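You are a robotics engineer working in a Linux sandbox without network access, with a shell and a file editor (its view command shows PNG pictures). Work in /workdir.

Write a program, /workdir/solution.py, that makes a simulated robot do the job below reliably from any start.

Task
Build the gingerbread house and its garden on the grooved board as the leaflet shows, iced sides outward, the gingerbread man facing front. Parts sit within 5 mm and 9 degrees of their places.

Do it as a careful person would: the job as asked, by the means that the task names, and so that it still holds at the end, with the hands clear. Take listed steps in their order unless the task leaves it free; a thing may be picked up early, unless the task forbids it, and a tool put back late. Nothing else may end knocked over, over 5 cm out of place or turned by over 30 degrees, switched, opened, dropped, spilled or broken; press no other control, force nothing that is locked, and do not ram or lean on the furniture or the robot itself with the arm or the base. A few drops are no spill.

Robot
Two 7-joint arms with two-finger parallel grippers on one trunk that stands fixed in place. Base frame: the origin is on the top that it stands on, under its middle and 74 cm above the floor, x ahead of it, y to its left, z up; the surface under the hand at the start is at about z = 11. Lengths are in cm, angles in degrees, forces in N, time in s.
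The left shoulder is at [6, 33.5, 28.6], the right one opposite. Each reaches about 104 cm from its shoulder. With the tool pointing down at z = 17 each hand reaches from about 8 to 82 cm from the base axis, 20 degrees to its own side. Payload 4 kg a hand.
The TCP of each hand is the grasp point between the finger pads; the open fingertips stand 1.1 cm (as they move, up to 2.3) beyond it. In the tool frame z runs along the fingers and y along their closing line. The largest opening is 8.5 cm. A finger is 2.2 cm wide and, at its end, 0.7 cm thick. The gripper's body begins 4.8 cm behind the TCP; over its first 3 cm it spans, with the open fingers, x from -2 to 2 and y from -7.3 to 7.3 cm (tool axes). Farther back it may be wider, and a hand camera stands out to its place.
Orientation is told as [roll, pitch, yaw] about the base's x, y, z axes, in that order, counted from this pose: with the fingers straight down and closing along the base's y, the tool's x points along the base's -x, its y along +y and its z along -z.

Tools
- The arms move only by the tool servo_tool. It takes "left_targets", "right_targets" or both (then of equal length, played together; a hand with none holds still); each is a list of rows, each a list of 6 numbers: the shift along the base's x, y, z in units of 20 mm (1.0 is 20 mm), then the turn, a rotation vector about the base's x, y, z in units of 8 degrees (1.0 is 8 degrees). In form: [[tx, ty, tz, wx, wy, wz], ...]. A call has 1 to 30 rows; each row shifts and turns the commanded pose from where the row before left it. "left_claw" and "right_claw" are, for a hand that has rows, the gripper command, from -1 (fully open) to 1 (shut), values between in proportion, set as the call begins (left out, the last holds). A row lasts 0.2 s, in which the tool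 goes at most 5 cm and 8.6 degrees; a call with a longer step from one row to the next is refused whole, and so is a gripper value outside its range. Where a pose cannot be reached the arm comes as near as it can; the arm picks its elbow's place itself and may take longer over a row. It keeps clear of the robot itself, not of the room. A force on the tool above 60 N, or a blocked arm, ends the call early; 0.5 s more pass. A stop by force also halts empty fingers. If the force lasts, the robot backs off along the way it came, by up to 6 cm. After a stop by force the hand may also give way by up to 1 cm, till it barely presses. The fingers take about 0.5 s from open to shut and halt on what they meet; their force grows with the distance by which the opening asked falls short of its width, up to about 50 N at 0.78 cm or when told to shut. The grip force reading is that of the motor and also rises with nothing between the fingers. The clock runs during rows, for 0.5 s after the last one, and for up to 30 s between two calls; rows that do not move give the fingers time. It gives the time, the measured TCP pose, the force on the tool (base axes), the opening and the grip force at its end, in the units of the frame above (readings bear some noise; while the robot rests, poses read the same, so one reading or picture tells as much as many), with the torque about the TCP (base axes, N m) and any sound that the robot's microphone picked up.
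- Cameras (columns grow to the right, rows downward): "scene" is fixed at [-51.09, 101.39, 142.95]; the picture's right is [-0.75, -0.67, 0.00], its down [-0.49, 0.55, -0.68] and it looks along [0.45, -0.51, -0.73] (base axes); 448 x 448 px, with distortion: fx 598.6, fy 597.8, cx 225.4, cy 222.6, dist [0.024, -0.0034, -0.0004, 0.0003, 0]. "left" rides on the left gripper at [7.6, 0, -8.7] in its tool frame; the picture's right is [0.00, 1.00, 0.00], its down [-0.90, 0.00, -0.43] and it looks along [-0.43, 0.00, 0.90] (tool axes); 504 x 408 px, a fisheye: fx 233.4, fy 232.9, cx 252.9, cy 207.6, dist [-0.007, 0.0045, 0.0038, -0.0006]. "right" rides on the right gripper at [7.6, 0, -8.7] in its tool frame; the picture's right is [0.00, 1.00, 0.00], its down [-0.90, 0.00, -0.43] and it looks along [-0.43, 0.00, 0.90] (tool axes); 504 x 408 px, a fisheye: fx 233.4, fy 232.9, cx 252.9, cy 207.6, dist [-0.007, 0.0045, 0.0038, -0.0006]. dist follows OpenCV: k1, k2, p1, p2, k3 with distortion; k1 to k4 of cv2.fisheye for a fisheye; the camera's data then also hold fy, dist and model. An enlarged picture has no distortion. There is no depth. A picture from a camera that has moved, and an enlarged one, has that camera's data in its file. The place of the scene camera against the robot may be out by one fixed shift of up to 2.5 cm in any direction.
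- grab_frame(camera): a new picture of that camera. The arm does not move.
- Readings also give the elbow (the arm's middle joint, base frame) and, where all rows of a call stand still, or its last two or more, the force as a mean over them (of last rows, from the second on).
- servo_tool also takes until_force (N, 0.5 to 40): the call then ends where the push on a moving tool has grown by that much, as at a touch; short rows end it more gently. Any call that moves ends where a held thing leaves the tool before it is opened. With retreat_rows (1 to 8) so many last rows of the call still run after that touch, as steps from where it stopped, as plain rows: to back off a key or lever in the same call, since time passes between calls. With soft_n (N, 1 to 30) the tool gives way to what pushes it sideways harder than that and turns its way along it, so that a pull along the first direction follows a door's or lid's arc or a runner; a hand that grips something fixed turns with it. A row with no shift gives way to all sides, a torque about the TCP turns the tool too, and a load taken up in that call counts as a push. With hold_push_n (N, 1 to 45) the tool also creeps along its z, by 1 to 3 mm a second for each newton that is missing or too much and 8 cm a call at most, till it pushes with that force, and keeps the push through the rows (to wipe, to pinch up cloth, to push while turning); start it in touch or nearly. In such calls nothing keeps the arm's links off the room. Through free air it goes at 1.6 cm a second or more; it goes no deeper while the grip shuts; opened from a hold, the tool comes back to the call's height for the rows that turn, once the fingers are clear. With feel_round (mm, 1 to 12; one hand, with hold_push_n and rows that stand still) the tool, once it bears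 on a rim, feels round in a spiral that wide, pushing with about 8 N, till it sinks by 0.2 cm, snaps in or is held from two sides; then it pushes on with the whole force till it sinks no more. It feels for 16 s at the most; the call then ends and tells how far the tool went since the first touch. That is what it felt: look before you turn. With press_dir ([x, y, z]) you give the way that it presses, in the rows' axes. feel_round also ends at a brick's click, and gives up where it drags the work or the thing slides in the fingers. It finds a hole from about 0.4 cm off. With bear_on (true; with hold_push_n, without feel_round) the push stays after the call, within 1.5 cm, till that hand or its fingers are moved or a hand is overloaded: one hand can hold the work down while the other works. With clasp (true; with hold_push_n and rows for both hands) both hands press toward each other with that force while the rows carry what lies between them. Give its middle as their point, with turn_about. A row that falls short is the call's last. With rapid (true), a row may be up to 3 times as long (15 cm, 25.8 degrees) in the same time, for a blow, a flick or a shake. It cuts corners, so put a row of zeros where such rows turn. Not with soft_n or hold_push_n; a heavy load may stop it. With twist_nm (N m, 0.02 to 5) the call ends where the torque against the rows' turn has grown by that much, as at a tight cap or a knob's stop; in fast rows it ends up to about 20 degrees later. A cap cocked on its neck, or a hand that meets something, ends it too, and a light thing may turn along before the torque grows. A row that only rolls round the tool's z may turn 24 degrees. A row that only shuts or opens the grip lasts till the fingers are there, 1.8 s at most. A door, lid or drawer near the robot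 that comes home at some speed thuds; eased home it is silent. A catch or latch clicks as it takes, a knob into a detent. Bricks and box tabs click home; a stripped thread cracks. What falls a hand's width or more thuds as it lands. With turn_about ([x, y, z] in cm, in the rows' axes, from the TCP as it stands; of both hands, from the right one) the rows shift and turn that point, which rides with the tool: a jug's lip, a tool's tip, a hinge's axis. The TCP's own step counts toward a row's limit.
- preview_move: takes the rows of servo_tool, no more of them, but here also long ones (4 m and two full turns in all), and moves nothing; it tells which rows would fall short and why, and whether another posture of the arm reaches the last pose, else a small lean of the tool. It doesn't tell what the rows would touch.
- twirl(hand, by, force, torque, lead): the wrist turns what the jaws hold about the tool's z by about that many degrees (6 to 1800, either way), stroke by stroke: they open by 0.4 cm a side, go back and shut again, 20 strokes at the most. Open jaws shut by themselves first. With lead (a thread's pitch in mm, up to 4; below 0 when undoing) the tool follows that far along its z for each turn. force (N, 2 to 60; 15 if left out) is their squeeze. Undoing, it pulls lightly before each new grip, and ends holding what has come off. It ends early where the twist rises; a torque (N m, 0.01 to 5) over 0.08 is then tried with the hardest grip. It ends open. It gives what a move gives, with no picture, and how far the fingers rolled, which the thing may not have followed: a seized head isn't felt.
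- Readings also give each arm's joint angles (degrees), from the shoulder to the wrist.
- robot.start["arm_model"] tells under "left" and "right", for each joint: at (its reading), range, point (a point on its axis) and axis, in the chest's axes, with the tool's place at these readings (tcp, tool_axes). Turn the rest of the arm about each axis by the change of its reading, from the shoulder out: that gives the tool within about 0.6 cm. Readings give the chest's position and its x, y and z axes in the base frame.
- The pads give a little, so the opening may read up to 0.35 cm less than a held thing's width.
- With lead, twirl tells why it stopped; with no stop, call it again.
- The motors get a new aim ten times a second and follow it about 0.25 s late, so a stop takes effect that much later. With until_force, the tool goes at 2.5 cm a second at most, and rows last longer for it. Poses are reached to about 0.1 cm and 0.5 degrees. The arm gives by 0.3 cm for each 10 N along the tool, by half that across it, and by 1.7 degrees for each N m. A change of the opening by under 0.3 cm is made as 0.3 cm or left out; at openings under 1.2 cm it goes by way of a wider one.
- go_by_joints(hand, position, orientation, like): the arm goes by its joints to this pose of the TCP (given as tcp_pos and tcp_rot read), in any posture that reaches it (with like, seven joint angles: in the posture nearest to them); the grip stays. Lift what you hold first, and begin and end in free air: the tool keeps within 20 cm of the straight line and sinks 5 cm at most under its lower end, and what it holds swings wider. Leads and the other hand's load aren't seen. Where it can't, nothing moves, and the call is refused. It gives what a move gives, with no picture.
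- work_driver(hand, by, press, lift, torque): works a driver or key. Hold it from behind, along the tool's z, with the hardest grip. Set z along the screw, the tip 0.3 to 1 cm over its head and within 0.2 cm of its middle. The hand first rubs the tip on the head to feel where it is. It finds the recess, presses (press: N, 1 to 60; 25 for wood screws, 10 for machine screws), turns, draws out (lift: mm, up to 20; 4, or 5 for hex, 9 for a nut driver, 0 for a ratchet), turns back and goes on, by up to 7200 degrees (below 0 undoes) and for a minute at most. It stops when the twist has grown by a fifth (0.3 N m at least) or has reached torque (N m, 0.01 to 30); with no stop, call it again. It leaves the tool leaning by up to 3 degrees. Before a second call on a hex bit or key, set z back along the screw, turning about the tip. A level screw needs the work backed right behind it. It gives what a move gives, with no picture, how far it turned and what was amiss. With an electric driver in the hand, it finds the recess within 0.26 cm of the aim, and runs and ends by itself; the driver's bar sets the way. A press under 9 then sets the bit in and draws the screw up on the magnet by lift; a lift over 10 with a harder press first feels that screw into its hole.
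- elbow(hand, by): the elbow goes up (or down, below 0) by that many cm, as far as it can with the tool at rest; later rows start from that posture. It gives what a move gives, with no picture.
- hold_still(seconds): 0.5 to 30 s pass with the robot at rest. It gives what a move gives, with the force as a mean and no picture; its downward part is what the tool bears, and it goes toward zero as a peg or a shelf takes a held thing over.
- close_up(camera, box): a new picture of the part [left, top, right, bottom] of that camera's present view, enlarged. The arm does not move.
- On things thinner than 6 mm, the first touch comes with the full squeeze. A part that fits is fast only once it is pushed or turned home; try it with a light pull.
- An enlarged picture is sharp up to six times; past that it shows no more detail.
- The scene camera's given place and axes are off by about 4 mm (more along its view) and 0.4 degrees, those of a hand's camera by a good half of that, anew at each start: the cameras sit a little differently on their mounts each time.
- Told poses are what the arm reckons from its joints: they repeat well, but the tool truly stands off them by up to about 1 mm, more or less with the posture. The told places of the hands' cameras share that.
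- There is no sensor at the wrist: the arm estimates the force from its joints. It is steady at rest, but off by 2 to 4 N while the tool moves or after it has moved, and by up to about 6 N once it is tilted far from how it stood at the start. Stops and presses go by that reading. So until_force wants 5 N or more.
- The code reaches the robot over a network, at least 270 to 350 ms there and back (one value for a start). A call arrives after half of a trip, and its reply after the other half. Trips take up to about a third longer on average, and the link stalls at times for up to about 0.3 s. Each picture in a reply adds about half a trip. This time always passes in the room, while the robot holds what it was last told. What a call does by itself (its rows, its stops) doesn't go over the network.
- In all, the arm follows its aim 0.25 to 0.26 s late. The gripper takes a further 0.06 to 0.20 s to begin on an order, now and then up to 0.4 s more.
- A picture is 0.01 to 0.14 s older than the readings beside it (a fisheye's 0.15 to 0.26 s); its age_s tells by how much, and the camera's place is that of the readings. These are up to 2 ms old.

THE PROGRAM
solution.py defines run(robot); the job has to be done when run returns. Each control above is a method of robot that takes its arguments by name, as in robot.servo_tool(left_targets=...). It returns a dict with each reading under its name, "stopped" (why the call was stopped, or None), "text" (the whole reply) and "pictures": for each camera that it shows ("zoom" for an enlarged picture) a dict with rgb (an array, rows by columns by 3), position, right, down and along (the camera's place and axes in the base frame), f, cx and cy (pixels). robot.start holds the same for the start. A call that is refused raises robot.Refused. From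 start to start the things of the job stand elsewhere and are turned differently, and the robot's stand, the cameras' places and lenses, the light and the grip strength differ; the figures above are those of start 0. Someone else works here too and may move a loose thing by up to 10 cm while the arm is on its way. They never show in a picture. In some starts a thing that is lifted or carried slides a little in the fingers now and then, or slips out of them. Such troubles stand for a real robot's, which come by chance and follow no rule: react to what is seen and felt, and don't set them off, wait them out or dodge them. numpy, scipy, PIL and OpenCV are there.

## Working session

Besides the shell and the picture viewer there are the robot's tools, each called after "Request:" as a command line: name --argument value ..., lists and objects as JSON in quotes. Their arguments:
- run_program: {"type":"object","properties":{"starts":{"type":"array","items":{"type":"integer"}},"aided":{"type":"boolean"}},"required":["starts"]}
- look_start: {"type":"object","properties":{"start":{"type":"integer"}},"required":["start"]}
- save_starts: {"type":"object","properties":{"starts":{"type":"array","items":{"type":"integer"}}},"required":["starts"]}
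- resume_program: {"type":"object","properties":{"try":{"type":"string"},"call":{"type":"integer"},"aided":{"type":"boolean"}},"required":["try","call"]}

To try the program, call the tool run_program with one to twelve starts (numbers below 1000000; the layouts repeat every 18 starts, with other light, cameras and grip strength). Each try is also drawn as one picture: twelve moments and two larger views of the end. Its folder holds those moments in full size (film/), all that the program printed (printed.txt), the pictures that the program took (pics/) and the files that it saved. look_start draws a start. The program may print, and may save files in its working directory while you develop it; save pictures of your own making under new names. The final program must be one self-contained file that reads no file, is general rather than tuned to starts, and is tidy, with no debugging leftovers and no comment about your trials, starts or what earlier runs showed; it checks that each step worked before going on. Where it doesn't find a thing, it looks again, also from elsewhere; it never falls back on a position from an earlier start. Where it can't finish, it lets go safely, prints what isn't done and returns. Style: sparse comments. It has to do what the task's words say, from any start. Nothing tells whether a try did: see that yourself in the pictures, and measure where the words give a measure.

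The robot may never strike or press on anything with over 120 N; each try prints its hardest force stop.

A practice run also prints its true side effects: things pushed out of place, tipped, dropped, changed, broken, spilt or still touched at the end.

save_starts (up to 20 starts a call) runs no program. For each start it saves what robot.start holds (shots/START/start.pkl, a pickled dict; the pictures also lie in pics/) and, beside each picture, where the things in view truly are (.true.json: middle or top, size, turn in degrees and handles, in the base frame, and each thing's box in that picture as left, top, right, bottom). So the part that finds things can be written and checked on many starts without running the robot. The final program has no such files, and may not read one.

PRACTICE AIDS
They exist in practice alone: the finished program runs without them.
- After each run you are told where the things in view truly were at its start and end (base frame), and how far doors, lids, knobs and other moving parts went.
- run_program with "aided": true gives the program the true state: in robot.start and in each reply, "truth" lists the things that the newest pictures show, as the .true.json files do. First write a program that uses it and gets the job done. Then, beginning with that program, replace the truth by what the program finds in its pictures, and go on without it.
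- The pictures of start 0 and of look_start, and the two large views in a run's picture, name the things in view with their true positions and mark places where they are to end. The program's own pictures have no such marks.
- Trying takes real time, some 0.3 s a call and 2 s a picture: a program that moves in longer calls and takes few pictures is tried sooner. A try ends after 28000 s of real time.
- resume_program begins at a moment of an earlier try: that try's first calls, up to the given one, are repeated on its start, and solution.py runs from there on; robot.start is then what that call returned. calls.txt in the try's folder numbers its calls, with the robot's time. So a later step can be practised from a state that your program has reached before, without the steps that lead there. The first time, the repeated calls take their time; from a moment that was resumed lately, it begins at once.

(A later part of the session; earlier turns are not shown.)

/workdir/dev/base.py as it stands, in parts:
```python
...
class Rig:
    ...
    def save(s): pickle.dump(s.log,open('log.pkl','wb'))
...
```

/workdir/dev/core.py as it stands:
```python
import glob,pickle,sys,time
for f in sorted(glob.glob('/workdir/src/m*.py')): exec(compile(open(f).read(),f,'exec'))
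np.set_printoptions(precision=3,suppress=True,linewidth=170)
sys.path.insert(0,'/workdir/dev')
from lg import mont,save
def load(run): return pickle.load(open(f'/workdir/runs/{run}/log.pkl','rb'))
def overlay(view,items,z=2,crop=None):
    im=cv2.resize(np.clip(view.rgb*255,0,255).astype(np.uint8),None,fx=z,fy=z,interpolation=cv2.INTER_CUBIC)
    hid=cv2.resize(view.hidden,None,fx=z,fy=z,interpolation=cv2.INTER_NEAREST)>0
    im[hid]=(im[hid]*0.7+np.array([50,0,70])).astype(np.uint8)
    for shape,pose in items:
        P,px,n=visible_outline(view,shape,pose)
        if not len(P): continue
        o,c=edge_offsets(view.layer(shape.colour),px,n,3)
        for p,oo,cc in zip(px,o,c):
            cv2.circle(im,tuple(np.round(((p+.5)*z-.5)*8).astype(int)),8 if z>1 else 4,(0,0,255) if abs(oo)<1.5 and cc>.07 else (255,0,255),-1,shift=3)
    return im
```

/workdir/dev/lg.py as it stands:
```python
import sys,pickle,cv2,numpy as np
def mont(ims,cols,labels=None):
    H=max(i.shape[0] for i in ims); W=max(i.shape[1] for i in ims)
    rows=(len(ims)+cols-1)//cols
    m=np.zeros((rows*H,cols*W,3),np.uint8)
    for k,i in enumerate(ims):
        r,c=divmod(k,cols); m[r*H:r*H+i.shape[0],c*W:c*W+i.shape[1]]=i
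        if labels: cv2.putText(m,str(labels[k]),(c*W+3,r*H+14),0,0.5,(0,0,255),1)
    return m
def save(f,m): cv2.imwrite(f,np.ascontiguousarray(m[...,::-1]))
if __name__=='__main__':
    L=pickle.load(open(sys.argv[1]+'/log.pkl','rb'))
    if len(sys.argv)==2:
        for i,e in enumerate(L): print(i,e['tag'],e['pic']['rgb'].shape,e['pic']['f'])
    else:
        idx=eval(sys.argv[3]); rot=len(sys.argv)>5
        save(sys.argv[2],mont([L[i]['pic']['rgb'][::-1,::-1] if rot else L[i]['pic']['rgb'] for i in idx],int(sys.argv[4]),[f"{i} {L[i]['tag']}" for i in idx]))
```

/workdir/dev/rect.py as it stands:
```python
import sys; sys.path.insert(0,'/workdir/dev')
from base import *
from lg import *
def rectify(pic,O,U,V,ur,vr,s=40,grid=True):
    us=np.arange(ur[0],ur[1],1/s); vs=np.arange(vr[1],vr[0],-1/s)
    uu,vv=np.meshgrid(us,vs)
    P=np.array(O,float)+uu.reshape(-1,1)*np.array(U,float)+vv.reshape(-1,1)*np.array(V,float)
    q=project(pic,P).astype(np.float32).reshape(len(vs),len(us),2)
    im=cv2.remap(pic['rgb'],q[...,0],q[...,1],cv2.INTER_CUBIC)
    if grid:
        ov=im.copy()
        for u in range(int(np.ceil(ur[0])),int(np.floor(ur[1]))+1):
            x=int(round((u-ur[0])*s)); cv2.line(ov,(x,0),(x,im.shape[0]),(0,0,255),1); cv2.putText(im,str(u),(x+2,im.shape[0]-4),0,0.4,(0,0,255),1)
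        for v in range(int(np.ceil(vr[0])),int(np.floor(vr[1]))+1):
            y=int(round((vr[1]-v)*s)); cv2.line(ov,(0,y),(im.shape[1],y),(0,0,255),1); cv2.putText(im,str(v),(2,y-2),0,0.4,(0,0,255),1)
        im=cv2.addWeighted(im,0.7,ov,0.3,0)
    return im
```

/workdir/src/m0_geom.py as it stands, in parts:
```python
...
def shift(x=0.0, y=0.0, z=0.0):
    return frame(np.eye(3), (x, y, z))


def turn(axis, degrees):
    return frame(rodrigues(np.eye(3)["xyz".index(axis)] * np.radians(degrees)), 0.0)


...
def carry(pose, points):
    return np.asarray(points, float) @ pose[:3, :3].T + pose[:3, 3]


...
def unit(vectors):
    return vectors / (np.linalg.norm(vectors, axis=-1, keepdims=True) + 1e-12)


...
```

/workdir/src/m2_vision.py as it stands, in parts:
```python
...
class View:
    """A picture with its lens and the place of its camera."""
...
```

Request:
run_program --starts '[11,12,17,5]' --aided true

```text
start 11: the program ran to its end; ended at 322 s after 194 calls; force stops 0; side effects: gb door broken; picture: runs/008_start11/film.png
truly, at the start (base frame, cm): grooved board middle [37.4, 6.7, 0.9], turned -97.0 degrees; doorway gable middle [43.5, 33.5, 6.7], turned -90.0 degrees; plain gable middle [43.5, -21.5, 6.7], turned -90.0 degrees; biscuit door middle [38.5, 26.7, 3.1], turned -90.0 degrees; gingerbread man middle [38.5, -15.3, 3.9], turned -90.0 degrees; window wall middle [38.5, 36.7, 4.1], turned -90.0 degrees; lower tree half middle [33.5, 28.9, 4.3], turned -90.0 degrees; upper tree half middle [33.5, 38.1, 4.4], turned -90.0 degrees; biscuit fence middle [28.5, 37.5, 2.5], turned -90.0 degrees; candy post middle [50.4, 37.4, 3.2], turned 50.0 degrees; window wall middle [38.5, -24.7, 4.1], turned -90.0 degrees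; lower tree half middle [33.5, -16.9, 4.3], turned -90.0 degrees; upper tree half middle [33.5, -26.1, 4.4], turned -90.0 degrees; biscuit fence middle [28.5, -25.5, 2.5], turned -90.0 degrees; candy post middle [43.1, -34.5, 3.2], turned 72.0 degrees; roof panel middle [21.0, 53.2, 1.3], turned 104.0 degrees
truly, at the end (base frame, cm): grooved board middle [37.4, 6.7, 0.9], turned -97.0 degrees; doorway gable middle [43.5, 33.5, 6.7], turned -90.0 degrees; plain gable middle [43.5, -21.5, 6.7], turned -90.0 degrees; biscuit door middle [-860.2, 444.7, -6071.3], turned -90.0 degrees; gingerbread man middle [38.5, -15.3, 3.9], turned -90.0 degrees; window wall middle [38.5, 36.7, 4.1], turned -90.0 degrees; lower tree half middle [33.5, 28.9, 4.3], turned -90.0 degrees; upper tree half middle [34.3, 38.1, 4.3], turned -90.0 degrees; biscuit fence middle [28.5, 37.5, 2.5], turned -90.0 degrees; candy post middle [50.5, 37.3, 3.2], turned 50.0 degrees; window wall middle [38.5, -24.7, 4.1], turned -90.0 degrees; lower tree half middle [33.5, -16.9, 4.3], turned -90.0 degrees; upper tree half middle [33.5, -26.1, 4.4], turned -90.0 degrees; biscuit fence middle [28.5, -25.5, 2.5], turned -90.0 degrees; candy post middle [43.1, -34.5, 3.2], turned 72.0 degrees; roof panel middle [25.8, 55.9, 1.3], turned 105.0 degrees
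hold 1.72:1.67/0.2 hold 1.69:1.67/0.1 hold 1.66:1.67/0.1 hold 1.63:1.67/1.9 hold 1.60:1.67/0.5 hold 1.57:1.67/2.9 
post 1.67 2.5
post 1.62:1.67/1.5 1.62:1.67/1.0 1.57:1.67/3.3 1.52:1.67/4.1 1.47:1.67/4.7 1.42:1.67/9.0 1.32:1.67/14.5 1.22:1.67/20.5
hold 2.12:2.13/0.0 hold 2.09:2.13/0.1 hold 2.06:1.99/0.0 hold 2.03:1.99/0.1 hold 2.00:1.99/0.0 hold 1.97:1.99/0.0 hold 1.94:1.92/0.1 hold 1.91:1.92/0.0 
roof 1.92 0.1
roof 2.02:1.99/0.0 2.02:1.99/0.1 1.97:1.99/0.1 1.92:1.92/0.1 1.87:1.92/0.2 1.82:1.81/0.1 1.72:1.73/0.1 1.62:1.6/0.1
upper 0.66:0.68/3.1 0.66:0.72/0.0 0.62:0.68/1.0 0.62:0.68/2.3 0.62:0.68/5.4 0.58:0.47/41.0
lower 0.66:0.68/3.4 0.66:0.76/0.1 0.62:0.68/0.3 0.62:0.68/3.8 0.62:0.68/5.5 0.58:0.68/6.7 0.58:0.68/7.2 0.58:0.68/7.8 0.54:0.68/7.5 0.54:0.68/7.6 0.5:0.68/7.2 0.5:0.68/7.4 0.45:0.47/45.3
door 0.66:0.68/3.6 0.66:0.76/0.1 0.62:0.72/0.0 0.62:0.68/3.4 0.62:0.68/5.7 0.58:0.68/6.6 0.58:0.68/6.8 0.58:0.68/6.7 0.54:0.68/6.6 0.54:0.68/7.0 0.5:0.68/46.1
wall 0.66:0.68/3.3 0.66:0.72/0.1 0.62:0.68/1.9 0.62:0.68/4.1 0.62:0.68/0.3 0.58:0.68/2.7 0.58:0.68/5.7 0.58:0.47/39.4

start 12: the program ran to its end; ended at 322 s after 198 calls; force stops 0; side effects: gb door broken; picture: runs/008_start12/film.png
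truly, at the start (base frame, cm): grooved board middle [32.5, 2.3, 0.9], turned -85.0 degrees; doorway gable middle [43.5, 28.5, 6.7], turned -90.0 degrees; plain gable middle [43.5, -26.5, 6.7], turned -90.0 degrees; biscuit door middle [38.5, 21.7, 3.1], turned -90.0 degrees; gingerbread man middle [38.5, -20.3, 3.9], turned -90.0 degrees; window wall middle [38.5, 31.7, 4.1], turned -90.0 degrees; lower tree half middle [33.5, 23.9, 4.3], turned -90.0 degrees; upper tree half middle [33.5, 33.1, 4.4], turned -90.0 degrees; biscuit fence middle [28.5, 32.5, 2.5], turned -90.0 degrees; candy post middle [44.5, 42.3, 3.2], turned -58.0 degrees; window wall middle [38.5, -29.7, 4.1], turned -90.0 degrees; lower tree half middle [33.5, -21.9, 4.3], turned -90.0 degrees; upper tree half middle [33.5, -31.1, 4.4], turned -90.0 degrees; biscuit fence middle [28.5, -30.5, 2.5], turned -90.0 degrees; candy post middle [40.6, -40.4, 3.2], turned 158.0 degrees; roof panel middle [26.4, 51.4, 1.3], turned 23.0 degrees
truly, at the end (base frame, cm): grooved board middle [32.5, 2.3, 0.9], turned -85.0 degrees; doorway gable middle [43.5, 28.5, 6.7], turned -90.0 degrees; plain gable middle [43.5, -26.5, 6.7], turned -90.0 degrees; biscuit door middle [-860.2, 439.7, -6071.3], turned -90.0 degrees; gingerbread man middle [38.5, -20.3, 3.9], turned -90.0 degrees; window wall middle [38.5, 31.7, 4.1], turned -90.0 degrees; lower tree half middle [33.5, 23.9, 4.3], turned -90.0 degrees; upper tree half middle [33.5, 33.1, 4.4], turned -90.0 degrees; biscuit fence middle [28.5, 32.5, 2.5], turned -90.0 degrees; candy post middle [44.5, 42.1, 3.2], turned -59.0 degrees; window wall middle [38.5, -29.7, 4.1], turned -90.0 degrees; lower tree half middle [33.5, -21.9, 4.3], turned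 -90.0 degrees; upper tree half middle [33.5, -31.1, 4.4], turned -90.0 degrees; biscuit fence middle [28.5, -30.5, 2.5], turned -90.0 degrees; candy post middle [40.6, -40.4, 3.2], turned 158.0 degrees; roof panel middle [26.4, 51.4, 1.3], turned 23.0 degrees
hold 1.72:1.75/0.1 hold 1.69:1.68/0.1 hold 1.66:1.68/0.0 hold 1.63:1.65/0.2 hold 1.60:1.65/2.3 hold 1.57:1.65/0.6 hold 1.54:1.65/3.0 
post 1.65 3.3
post 1.62:1.65/1.5 1.62:1.65/0.4 1.57:1.65/3.0 1.52:1.65/4.5 1.47:1.65/4.6 1.42:1.65/9.4 1.32:1.65/14.3 1.22:1.65/19.9
hold 2.12:2.17/0.4 hold 2.09:2.17/0.9 hold 2.06:2.13/2.7 
roof 2.13 2.2
STOP stopped in row 3 (left hand): the held thing left the tool; the commanded pose is now the measured one
STOP stopped in row 3 (left hand): the held thing left the tool; the commanded pose is now the measured one
roof 2.02:2.06/4.0 2.02:2.13/1.8 1.97:1.99/0.3 1.92:1.99/3.0 1.87:1.99/4.2 1.82:1.96/7.9 1.72:1.96/9.3 1.62:1.93/13.4
upper 0.66:0.73/0.0 0.66:0.66/2.4 0.62:0.66/4.7 0.62:0.66/0.3 0.62:0.66/2.8 0.58:0.66/6.2 0.58:0.66/8.1 0.58:0.49/41.7
lower 0.66:0.66/3.9 0.66:0.77/0.0 0.62:0.66/0.0 0.62:0.66/3.4 0.62:0.66/5.8 0.58:0.66/6.5 0.58:0.66/7.3 0.58:0.66/7.2 0.54:0.66/7.3 0.54:0.66/7.3 0.5:0.66/7.4 0.5:0.66/7.1 0.45:0.49/44.9
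door 0.66:0.66/3.7 0.66:0.77/0.0 0.62:0.73/0.0 0.62:0.66/2.5 0.62:0.66/4.9 0.58:0.66/6.0 0.58:0.66/6.8 0.58:0.66/6.9 0.54:0.66/7.6 0.54:0.66/7.4 0.5:0.66/6.9 0.5:0.66/7.0 0.45:0.73/46.7
wall 0.66:0.66/3.4 0.66:0.73/0.0 0.62:0.66/1.3 0.62:0.66/4.3 0.62:0.73/0.1 0.58:0.66/2.6 0.58:0.66/6.0 0.58:0.66/6.6 0.54:0.66/8.6 0.54:0.53/43.3

start 17: the program ran to its end; ended at 335 s after 196 calls; force stops 0; side effects: gb door broken; picture: runs/008_start17/film.png
truly, at the start (base frame, cm): grooved board middle [32.3, 5.1, 0.9], turned -96.0 degrees; doorway gable middle [38.5, 33.5, 6.7], turned -90.0 degrees; plain gable middle [38.5, -21.5, 6.7], turned -90.0 degrees; biscuit door middle [33.5, 26.7, 3.1], turned -90.0 degrees; gingerbread man middle [33.5, -15.3, 3.9], turned -90.0 degrees; window wall middle [33.5, 36.7, 4.1], turned -90.0 degrees; lower tree half middle [28.5, 28.9, 4.3], turned -90.0 degrees; upper tree half middle [28.5, 38.1, 4.4], turned -90.0 degrees; biscuit fence middle [23.5, 37.5, 2.5], turned -90.0 degrees; candy post middle [51.3, 35.7, 3.2], turned 56.0 degrees; window wall middle [33.5, -24.7, 4.1], turned -90.0 degrees; lower tree half middle [28.5, -16.9, 4.3], turned -90.0 degrees; upper tree half middle [28.5, -26.1, 4.4], turned -90.0 degrees; biscuit fence middle [23.5, -25.5, 2.5], turned -90.0 degrees; candy post middle [15.7, -10.6, 3.2], turned -159.0 degrees; roof panel middle [43.6, 54.2, 1.3], turned 46.0 degrees
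truly, at the end (base frame, cm): grooved board middle [32.3, 5.1, 0.9], turned -96.0 degrees; doorway gable middle [38.5, 33.5, 6.7], turned -90.0 degrees; plain gable middle [38.5, -21.5, 6.7], turned -90.0 degrees; biscuit door middle [-865.1, 444.7, -6071.3], turned -90.0 degrees; gingerbread man middle [33.5, -15.3, 3.9], turned -90.0 degrees; window wall middle [33.9, 36.7, 4.1], turned -90.0 degrees; lower tree half middle [28.5, 28.9, 4.3], turned -90.0 degrees; upper tree half middle [28.5, 38.1, 4.4], turned -90.0 degrees; biscuit fence middle [23.5, 37.5, 2.5], turned -90.0 degrees; candy post middle [51.3, 35.6, 3.2], turned 56.0 degrees; window wall middle [33.5, -24.7, 4.1], turned -90.0 degrees; lower tree half middle [28.5, -16.9, 4.3], turned -90.0 degrees; upper tree half middle [28.5, -26.1, 4.4], turned -90.0 degrees; biscuit fence middle [23.5, -25.5, 2.5], turned -90.0 degrees; candy post middle [15.7, -10.6, 3.2], turned -159.0 degrees; roof panel middle [43.6, 54.2, 1.3], turned 46.0 degrees
hold 1.72:1.78/0.0 hold 1.69:1.66/0.1 hold 1.66:1.66/0.1 hold 1.63:1.66/0.0 hold 1.60:1.66/2.3 hold 1.57:1.66/1.0 hold 1.54:1.66/2.5 hold 1.51:1.66/4.0 
post 1.66 3.8
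post 1.62:1.66/2.0 1.62:1.66/0.9 1.57:1.66/1.8 1.52:1.66/3.3 1.47:1.66/3.5 1.42:1.66/7.1 1.32:1.66/7.6 1.22:1.66/13.3
hold 2.12:2.15/0.0 hold 2.09:2.15/0.1 hold 2.06:2.11/2.0 hold 2.03:2.07/3.6 
roof 2.07 3.7
roof 2.02:2.11/1.8 2.02:2.07/2.4 1.97:2.07/3.5 1.92:2.07/4.3 1.87:2.07/6.9 1.82:2.04/7.9 1.72:2.04/11.0 1.62:2.04/15.8
upper 0.66:0.7/0.1 0.66:0.67/2.4 0.62:0.67/4.0 0.62:0.67/0.1 0.62:0.67/2.5 0.58:0.67/4.6 0.58:0.67/5.8 0.58:0.52/32.4
lower 0.66:0.67/3.2 0.66:0.78/0.0 0.62:0.7/0.0 0.62:0.67/2.6 0.62:0.67/4.9 0.58:0.67/5.6 0.58:0.67/5.8 0.58:0.67/5.6 0.54:0.67/5.8 0.54:0.67/6.0 0.5:0.67/6.0 0.5:0.67/5.9 0.45:0.52/36.5
door 0.66:0.67/4.1 0.66:0.78/0.0 0.62:0.67/5.5 0.62:0.67/5.5 0.62:0.67/5.4 0.58:0.67/5.8 0.58:0.67/5.7 0.58:0.67/5.4 0.54:0.67/5.7 0.54:0.67/5.3 0.5:0.67/4.9 0.5:0.67/5.5 0.45:0.59/36.0
wall 0.66:0.67/2.8 0.66:0.7/0.1 0.62:0.67/0.8 0.62:0.67/3.3 0.62:0.67/5.0 0.58:0.67/5.6 0.58:0.52/33.0

start 5: the program ran to its end; ended at 320 s after 192 calls; force stops 0; side effects: gb door broken; picture: runs/008_start5/film.png
truly, at the start (base frame, cm): grooved board middle [32.6, 12.4, 0.9], turned -84.0 degrees; doorway gable middle [43.5, 38.5, 6.7], turned -90.0 degrees; plain gable middle [43.5, -16.5, 6.7], turned -90.0 degrees; biscuit door middle [38.5, 31.7, 3.1], turned -90.0 degrees; gingerbread man middle [38.5, -10.3, 3.9], turned -90.0 degrees; window wall middle [38.5, 41.7, 4.1], turned -90.0 degrees; lower tree half middle [33.5, 33.9, 4.3], turned -90.0 degrees; upper tree half middle [33.5, 43.1, 4.4], turned -90.0 degrees; biscuit fence middle [28.5, 42.5, 2.5], turned -90.0 degrees; candy post middle [42.4, 48.9, 3.2], turned -118.0 degrees; window wall middle [38.5, -19.7, 4.1], turned -90.0 degrees; lower tree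 half middle [33.5, -11.9, 4.3], turned -90.0 degrees; upper tree half middle [33.5, -21.1, 4.4], turned -90.0 degrees; biscuit fence middle [28.5, -20.5, 2.5], turned -90.0 degrees; candy post middle [14.5, -14.1, 3.2], turned -88.0 degrees; roof panel middle [39.2, 61.2, 1.3], turned 44.0 degrees
truly, at the end (base frame, cm): grooved board middle [32.6, 12.4, 0.9], turned -84.0 degrees; doorway gable middle [43.9, 37.7, 7.3], turned -90.0 degrees; plain gable middle [43.5, -16.5, 6.7], turned -90.0 degrees; biscuit door middle [-860.2, 449.7, -6071.3], turned -90.0 degrees; gingerbread man middle [38.5, -10.3, 3.9], turned -90.0 degrees; window wall middle [38.5, 41.7, 4.1], turned -90.0 degrees; lower tree half middle [33.4, 33.9, 4.3], turned -90.0 degrees; upper tree half middle [33.5, 43.1, 4.4], turned -90.0 degrees; biscuit fence middle [28.5, 42.5, 2.5], turned -90.0 degrees; candy post middle [42.4, 49.0, 3.2], turned -117.0 degrees; window wall middle [38.5, -19.7, 4.1], turned -90.0 degrees; lower tree half middle [33.5, -11.9, 4.3], turned -90.0 degrees; upper tree half middle [33.5, -21.1, 4.4], turned -90.0 degrees; biscuit fence middle [28.5, -20.5, 2.5], turned -90.0 degrees; candy post middle [14.5, -14.1, 3.2], turned -88.0 degrees; roof panel middle [39.2, 61.2, 1.3], turned 44.0 degrees
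hold 1.72:1.68/0.0 hold 1.69:1.68/0.0 hold 1.66:1.68/0.0 hold 1.63:1.68/0.0 hold 1.60:1.64/1.5 hold 1.57:1.64/0.5 hold 1.54:1.64/3.7 
post 1.64 3.1
post 1.62:1.64/2.1 1.62:1.64/0.5 1.57:1.64/3.4 1.52:1.64/4.3 1.47:1.64/7.0 1.42:1.64/10.0 1.32:1.64/19.3 1.22:1.64/25.6
hold 2.12:2.16/0.9 hold 2.09:2.16/0.2 hold 2.06:2.12/2.2 hold 2.03:2.08/4.3 
roof 2.08 4.5
roof 2.02:2.12/1.9 2.02:2.08/4.1 1.97:2.08/4.3 1.92:2.04/6.8 1.87:2.04/10.5 1.82:2.04/12.1 1.72:1.99/17.9 1.62:1.99/27.7
upper 0.66:0.67/3.6 0.66:0.71/0.0 0.62:0.67/2.1 0.62:0.67/5.2 0.62:0.67/0.8 0.58:0.67/3.2 0.58:0.67/5.9 0.58:0.53/42.2
lower 0.66:0.67/3.9 0.66:0.76/0.0 0.62:0.67/0.2 0.62:0.67/3.8 0.62:0.67/6.2 0.58:0.67/7.2 0.58:0.67/7.2 0.58:0.67/7.5 0.54:0.67/7.8 0.54:0.67/7.3 0.5:0.44/45.6
door 0.66:0.67/4.1 0.66:0.76/0.1 0.62:0.71/0.1 0.62:0.67/3.4 0.62:0.67/5.3 0.58:0.67/6.2 0.58:0.67/7.0 0.58:0.67/7.1 0.54:0.67/6.8 0.54:0.67/7.6 0.5:0.4/43.8
wall 0.66:0.67/3.5 0.66:0.71/0.1 0.62:0.67/1.2 0.62:0.67/4.9 0.62:0.71/0.1 0.58:0.67/2.6 0.58:0.67/5.3 0.58:0.67/7.6 0.54:0.67/9.1 0.54:0.48/43.1
```

```bash
cd /workdir; cat > solution.py <<'E'
def run(robot):
    def claw(a,b,n=1):
        s=robot.servo_tool(left_targets=[[0]*6]*n,right_targets=[[0]*6]*n,left_claw=1-2*a/8.5,right_claw=1-2*b/8.5)
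        return s['left_opening'],s['right_opening']
    for ask in (.66,.6):
        o=[]
        for W in (1.6,1.7,1.8,1.9,1.9,2.0,2.1,2.2,3.0):
            claw(8.5,0); w=claw(W,W); r=claw(ask,ask); o.append((W,w,r))
        for k in (0,1): print(ask,['open','shut'][k],' '.join(f"{W}:{w[k]}>{r[k]}" for W,w,r in o))
    o=[]
    for ask in (.74,.7,.68,.64,.62,.58,.56,.54):
        claw(8.5,0); w=claw(1.9,1.9); r=claw(ask,ask); o.append((ask,w,r))
    for k in (0,1): print('W1.9',['open','shut'][k],' '.join(f"{W}:{w[k]}>{r[k]}" for W,w,r in o))
    o=[]
    claw(8.5,0)
    for k in range(10):
        w=claw(1.9,1.9); r=claw(.64,.64); o.append((w,r))
    for k in (0,1): print('rep.64',' '.join(f"{w[k]}>{r[k]}" for w,r in o))
E
python3 dev/lg.py runs/008_start17 | awk '{printf "%s:%s_%s ",$1,$2,$3}'; python3 dev/lg.py runs/008_start17 dev/a.png "[0,2,3,4,5,6,8,9,10,11]" 5;  python3 -c "
import cv2
i=cv2.imread('dev/a.png'); cv2.imwrite('dev/a.png',cv2.resize(i,None,fx=.75,fy=.75,interpolation=cv2.INTER_AREA))"
```

```text
0:obs_(408, 1:post_(408, 2:post_look 3:post_obs 4:post_obsboard 5:post_own 6:post_ownz 7:roof_(408, 8:roof_look 9:roof_obs 10:roof_obsboard 11:roof_own 12:roof_ownz 
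```

Request:
run_program --starts '[11,17]'

```text
start 11: the program ran to its end; ended at 150 s after 99 calls; force stops 0; side effects: none; picture: runs/009_start11/film.png
truly, at the start (base frame, cm): grooved board middle [37.4, 6.7, 0.9], turned -97.0 degrees; doorway gable middle [43.5, 33.5, 6.7], turned -90.0 degrees; plain gable middle [43.5, -21.5, 6.7], turned -90.0 degrees; biscuit door middle [38.5, 26.7, 3.1], turned -90.0 degrees; gingerbread man middle [38.5, -15.3, 3.9], turned -90.0 degrees; window wall middle [38.5, 36.7, 4.1], turned -90.0 degrees; lower tree half middle [33.5, 28.9, 4.3], turned -90.0 degrees; upper tree half middle [33.5, 38.1, 4.4], turned -90.0 degrees; biscuit fence middle [28.5, 37.5, 2.5], turned -90.0 degrees; candy post middle [50.4, 37.4, 3.2], turned 50.0 degrees; window wall middle [38.5, -24.7, 4.1], turned -90.0 degrees; lower tree half middle [33.5, -16.9, 4.3], turned -90.0 degrees; upper tree half middle [33.5, -26.1, 4.4], turned -90.0 degrees; biscuit fence middle [28.5, -25.5, 2.5], turned -90.0 degrees; candy post middle [43.1, -34.5, 3.2], turned 72.0 degrees; roof panel middle [21.0, 53.2, 1.3], turned 104.0 degrees
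truly, at the end (base frame, cm): grooved board middle [37.4, 6.7, 0.9], turned -97.0 degrees; doorway gable middle [43.5, 33.5, 6.7], turned -90.0 degrees; plain gable middle [43.5, -21.5, 6.7], turned -90.0 degrees; biscuit door middle [38.5, 26.7, 3.1], turned -90.0 degrees; gingerbread man middle [38.5, -15.3, 3.9], turned -90.0 degrees; window wall middle [38.5, 36.7, 4.1], turned -90.0 degrees; lower tree half middle [33.5, 28.9, 4.3], turned -90.0 degrees; upper tree half middle [33.5, 38.1, 4.4], turned -90.0 degrees; biscuit fence middle [28.5, 37.5, 2.5], turned -90.0 degrees; candy post middle [50.4, 37.4, 3.2], turned 50.0 degrees; window wall middle [38.5, -24.7, 4.1], turned -90.0 degrees; lower tree half middle [33.5, -16.9, 4.3], turned -90.0 degrees; upper tree half middle [33.5, -26.1, 4.4], turned -90.0 degrees; biscuit fence middle [28.5, -25.5, 2.5], turned -90.0 degrees; candy post middle [43.1, -34.5, 3.2], turned 72.0 degrees; roof panel middle [21.0, 53.2, 1.3], turned 104.0 degrees
0.66 open 1.6:1.56>0.76 1.7:1.67>0.55 1.8:1.81>0.61 1.9:1.88>0.76 1.9:1.88>0.55 2.0:2.03>0.68 2.1:2.07>0.61 2.2:2.24>0.72 3.0:2.96>0.72
0.66 shut 1.6:1.6>0.61 1.7:1.67>0.61 1.8:1.81>0.61 1.9:1.88>0.61 1.9:1.88>0.61 2.0:1.99>0.61 2.1:2.07>0.61 2.2:2.2>0.61 3.0:3.0>0.61
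0.6 open 1.6:1.6>0.61 1.7:1.63>0.51 1.8:1.81>0.61 1.9:1.96>0.68 1.9:1.92>0.68 2.0:1.96>0.51 2.1:2.07>0.55 2.2:2.2>0.65 3.0:3.0>0.55
0.6 shut 1.6:1.6>0.61 1.7:1.67>0.61 1.8:1.81>0.61 1.9:1.88>0.61 1.9:1.88>0.61 2.0:1.99>0.61 2.1:2.07>0.61 2.2:2.2>0.61 3.0:3.0>0.61
W1.9 open 0.74:1.92>0.8 0.7:1.88>0.76 0.68:1.88>0.76 0.64:1.96>0.68 0.62:1.92>0.65 0.58:1.92>0.47 0.56:1.92>0.65 0.54:1.84>0.51
W1.9 shut 0.74:1.88>0.8 0.7:1.88>0.8 0.68:1.88>0.61 0.64:1.88>0.61 0.62:1.88>0.61 0.58:1.88>0.61 0.56:1.88>0.61 0.54:1.88>0.61
rep.64 1.92>0.68 1.88>0.55 1.84>0.72 1.92>0.65 1.96>0.72 1.92>0.61 1.92>0.65 1.92>0.68 1.88>0.55 1.96>0.72
rep.64 1.88>0.61 1.88>0.61 1.88>0.61 1.88>0.55 1.88>0.55 1.88>0.55 1.96>0.68 1.88>0.61 1.88>0.55 1.88>0.55

start 17: the program ran to its end; ended at 157 s after 99 calls; force stops 0; side effects: none; picture: runs/009_start17/film.png
truly, at the start (base frame, cm): grooved board middle [32.3, 5.1, 0.9], turned -96.0 degrees; doorway gable middle [38.5, 33.5, 6.7], turned -90.0 degrees; plain gable middle [38.5, -21.5, 6.7], turned -90.0 degrees; biscuit door middle [33.5, 26.7, 3.1], turned -90.0 degrees; gingerbread man middle [33.5, -15.3, 3.9], turned -90.0 degrees; window wall middle [33.5, 36.7, 4.1], turned -90.0 degrees; lower tree half middle [28.5, 28.9, 4.3], turned -90.0 degrees; upper tree half middle [28.5, 38.1, 4.4], turned -90.0 degrees; biscuit fence middle [23.5, 37.5, 2.5], turned -90.0 degrees; candy post middle [51.3, 35.7, 3.2], turned 56.0 degrees; window wall middle [33.5, -24.7, 4.1], turned -90.0 degrees; lower tree half middle [28.5, -16.9, 4.3], turned -90.0 degrees; upper tree half middle [28.5, -26.1, 4.4], turned -90.0 degrees; biscuit fence middle [23.5, -25.5, 2.5], turned -90.0 degrees; candy post middle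 [15.7, -10.6, 3.2], turned -159.0 degrees; roof panel middle [43.6, 54.2, 1.3], turned 46.0 degrees
truly, at the end (base frame, cm): grooved board middle [32.3, 5.1, 0.9], turned -96.0 degrees; doorway gable middle [38.5, 33.5, 6.7], turned -90.0 degrees; plain gable middle [38.5, -21.5, 6.7], turned -90.0 degrees; biscuit door middle [33.5, 26.7, 3.1], turned -90.0 degrees; gingerbread man middle [33.5, -15.3, 3.9], turned -90.0 degrees; window wall middle [33.5, 36.7, 4.1], turned -90.0 degrees; lower tree half middle [28.5, 28.9, 4.3], turned -90.0 degrees; upper tree half middle [28.5, 38.1, 4.4], turned -90.0 degrees; biscuit fence middle [23.5, 37.5, 2.5], turned -90.0 degrees; candy post middle [51.3, 35.7, 3.2], turned 56.0 degrees; window wall middle [33.5, -24.7, 4.1], turned -90.0 degrees; lower tree half middle [28.5, -16.9, 4.3], turned -90.0 degrees; upper tree half middle [28.5, -26.1, 4.4], turned -90.0 degrees; biscuit fence middle [23.5, -25.5, 2.5], turned -90.0 degrees; candy post middle [15.7, -10.6, 3.2], turned -159.0 degrees; roof panel middle [43.6, 54.2, 1.3], turned 46.0 degrees
0.66 open 1.6:1.59>0.63 1.7:1.66>0.59 1.8:1.85>0.67 1.9:1.85>0.7 1.9:1.89>0.59 2.0:2.0>0.59 2.1:2.11>0.59 2.2:2.15>0.78 3.0:2.96>0.7
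0.66 shut 1.6:1.59>0.59 1.7:1.66>0.59 1.8:1.81>0.59 1.9:1.89>0.59 1.9:1.89>0.59 2.0:2.0>0.59 2.1:2.07>0.59 2.2:2.18>0.59 3.0:3.0>0.59
0.6 open 1.6:1.59>0.55 1.7:1.66>0.55 1.8:1.78>0.55 1.9:1.89>0.59 1.9:1.89>0.52 2.0:2.04>0.67 2.1:2.11>0.67 2.2:2.15>0.55 3.0:3.03>0.67
0.6 shut 1.6:1.59>0.59 1.7:1.66>0.59 1.8:1.81>0.59 1.9:1.89>0.59 1.9:1.89>0.59 2.0:2.0>0.59 2.1:2.07>0.59 2.2:2.18>0.59 3.0:3.0>0.59
W1.9 open 0.74:1.96>0.7 0.7:1.89>0.59 0.68:1.89>0.59 0.64:1.89>0.59 0.62:1.92>0.63 0.58:1.96>0.48 0.56:1.92>0.48 0.54:1.92>0.48
W1.9 shut 0.74:1.89>0.81 0.7:1.89>0.81 0.68:1.89>0.59 0.64:1.89>0.59 0.62:1.89>0.59 0.58:1.89>0.59 0.56:1.89>0.59 0.54:1.89>0.59
rep.64 1.89>0.55 1.89>0.55 1.96>0.7 1.92>0.59 1.92>0.63 1.92>0.67 1.89>0.55 1.89>0.55 1.96>0.67 1.89>0.59
rep.64 1.89>0.59 1.89>0.59 1.89>0.59 1.89>0.55 1.89>0.55 1.89>0.7 1.92>0.67 1.89>0.55 1.96>0.7 1.92>0.59
```

View /workdir/dev/a.png

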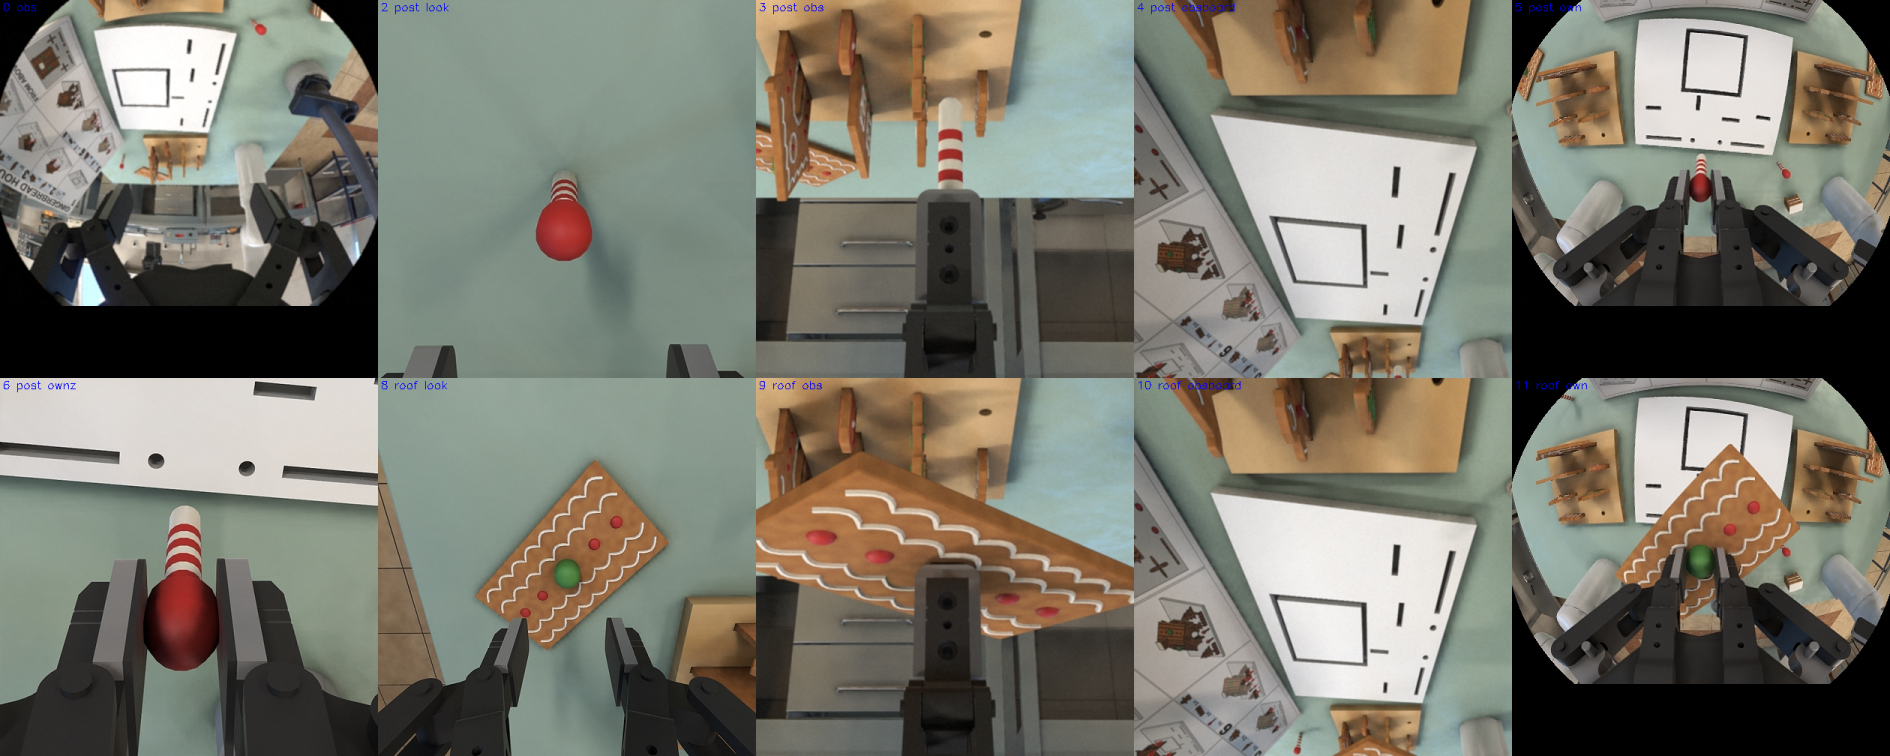

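```bash
cd /workdir
cat > dev/t9.py <<'E'
from rect import *
from core import *
L=load('008_start17'); ims=[]
s=L[3]['state']; t=np.array(s['left_tcp_pos'])
c=np.array(L[3]['pic']['position']); d=unit((t-c)*[1,1,0]); r=np.cross(d,[0,0,1])
ims.append(rectify(L[3]['pic'],t-[0,0,6.6],r,[0,0,1],(-1.5,1.5),(-1,7.5),s=60))
L4=load('004_start11')
def side(pic,P,w,h):
    d=unit((np.array(P)-pic['position'])*[1,1,0]); print('elev',np.degrees(np.arcsin(unit(pic['position']-np.array(P)-[0,0,h])[2])))
    return rectify(pic,P,np.cross(d,[0,0,1]),[0,0,1],(-w,w),(-1,7.5),s=60)
ims.append(side(L4[18]['pic'],[50.4,37.4,0],1.5,5))
L7=load('007_start1')
ims.append(side(L7[4]['pic'],[11,-3,0],3,2))
ims.append(rectify(L4[40]['pic'],[11.0,-21.3,4.4-.2],turn('z',67)[:3,0],turn('z',67)[:3,1],(-3.5,3.5),(-4.25,4.25),s=60))
ims.append(rectify(L4[40]['pic'],carry(shift(11.0,-21.3,-.2)@turn('z',67),[0,-1.2,0]),turn('z',67)[:3,0],[0,0,1],(-3,3),(-1,7.5),s=60))
v=View(L4[27]['pic']); b=[]
for i,gy in((27,33.5),(38,-21.5)):
    b.append(rectify(L4[i]['pic'],[43.5,gy,1.4],[0,-1,0],[1,0,0],(-12,12),(-19,5),s=30))
save('dev/a.png',mont([np.hstack([i[:510] for i in ims]),np.hstack(b)],1)[list(range(510))+list(range(720,1440))])
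E
python3 dev/t9.py
```

```text
elev 30.40892864525845
elev 30.29767772447753
```

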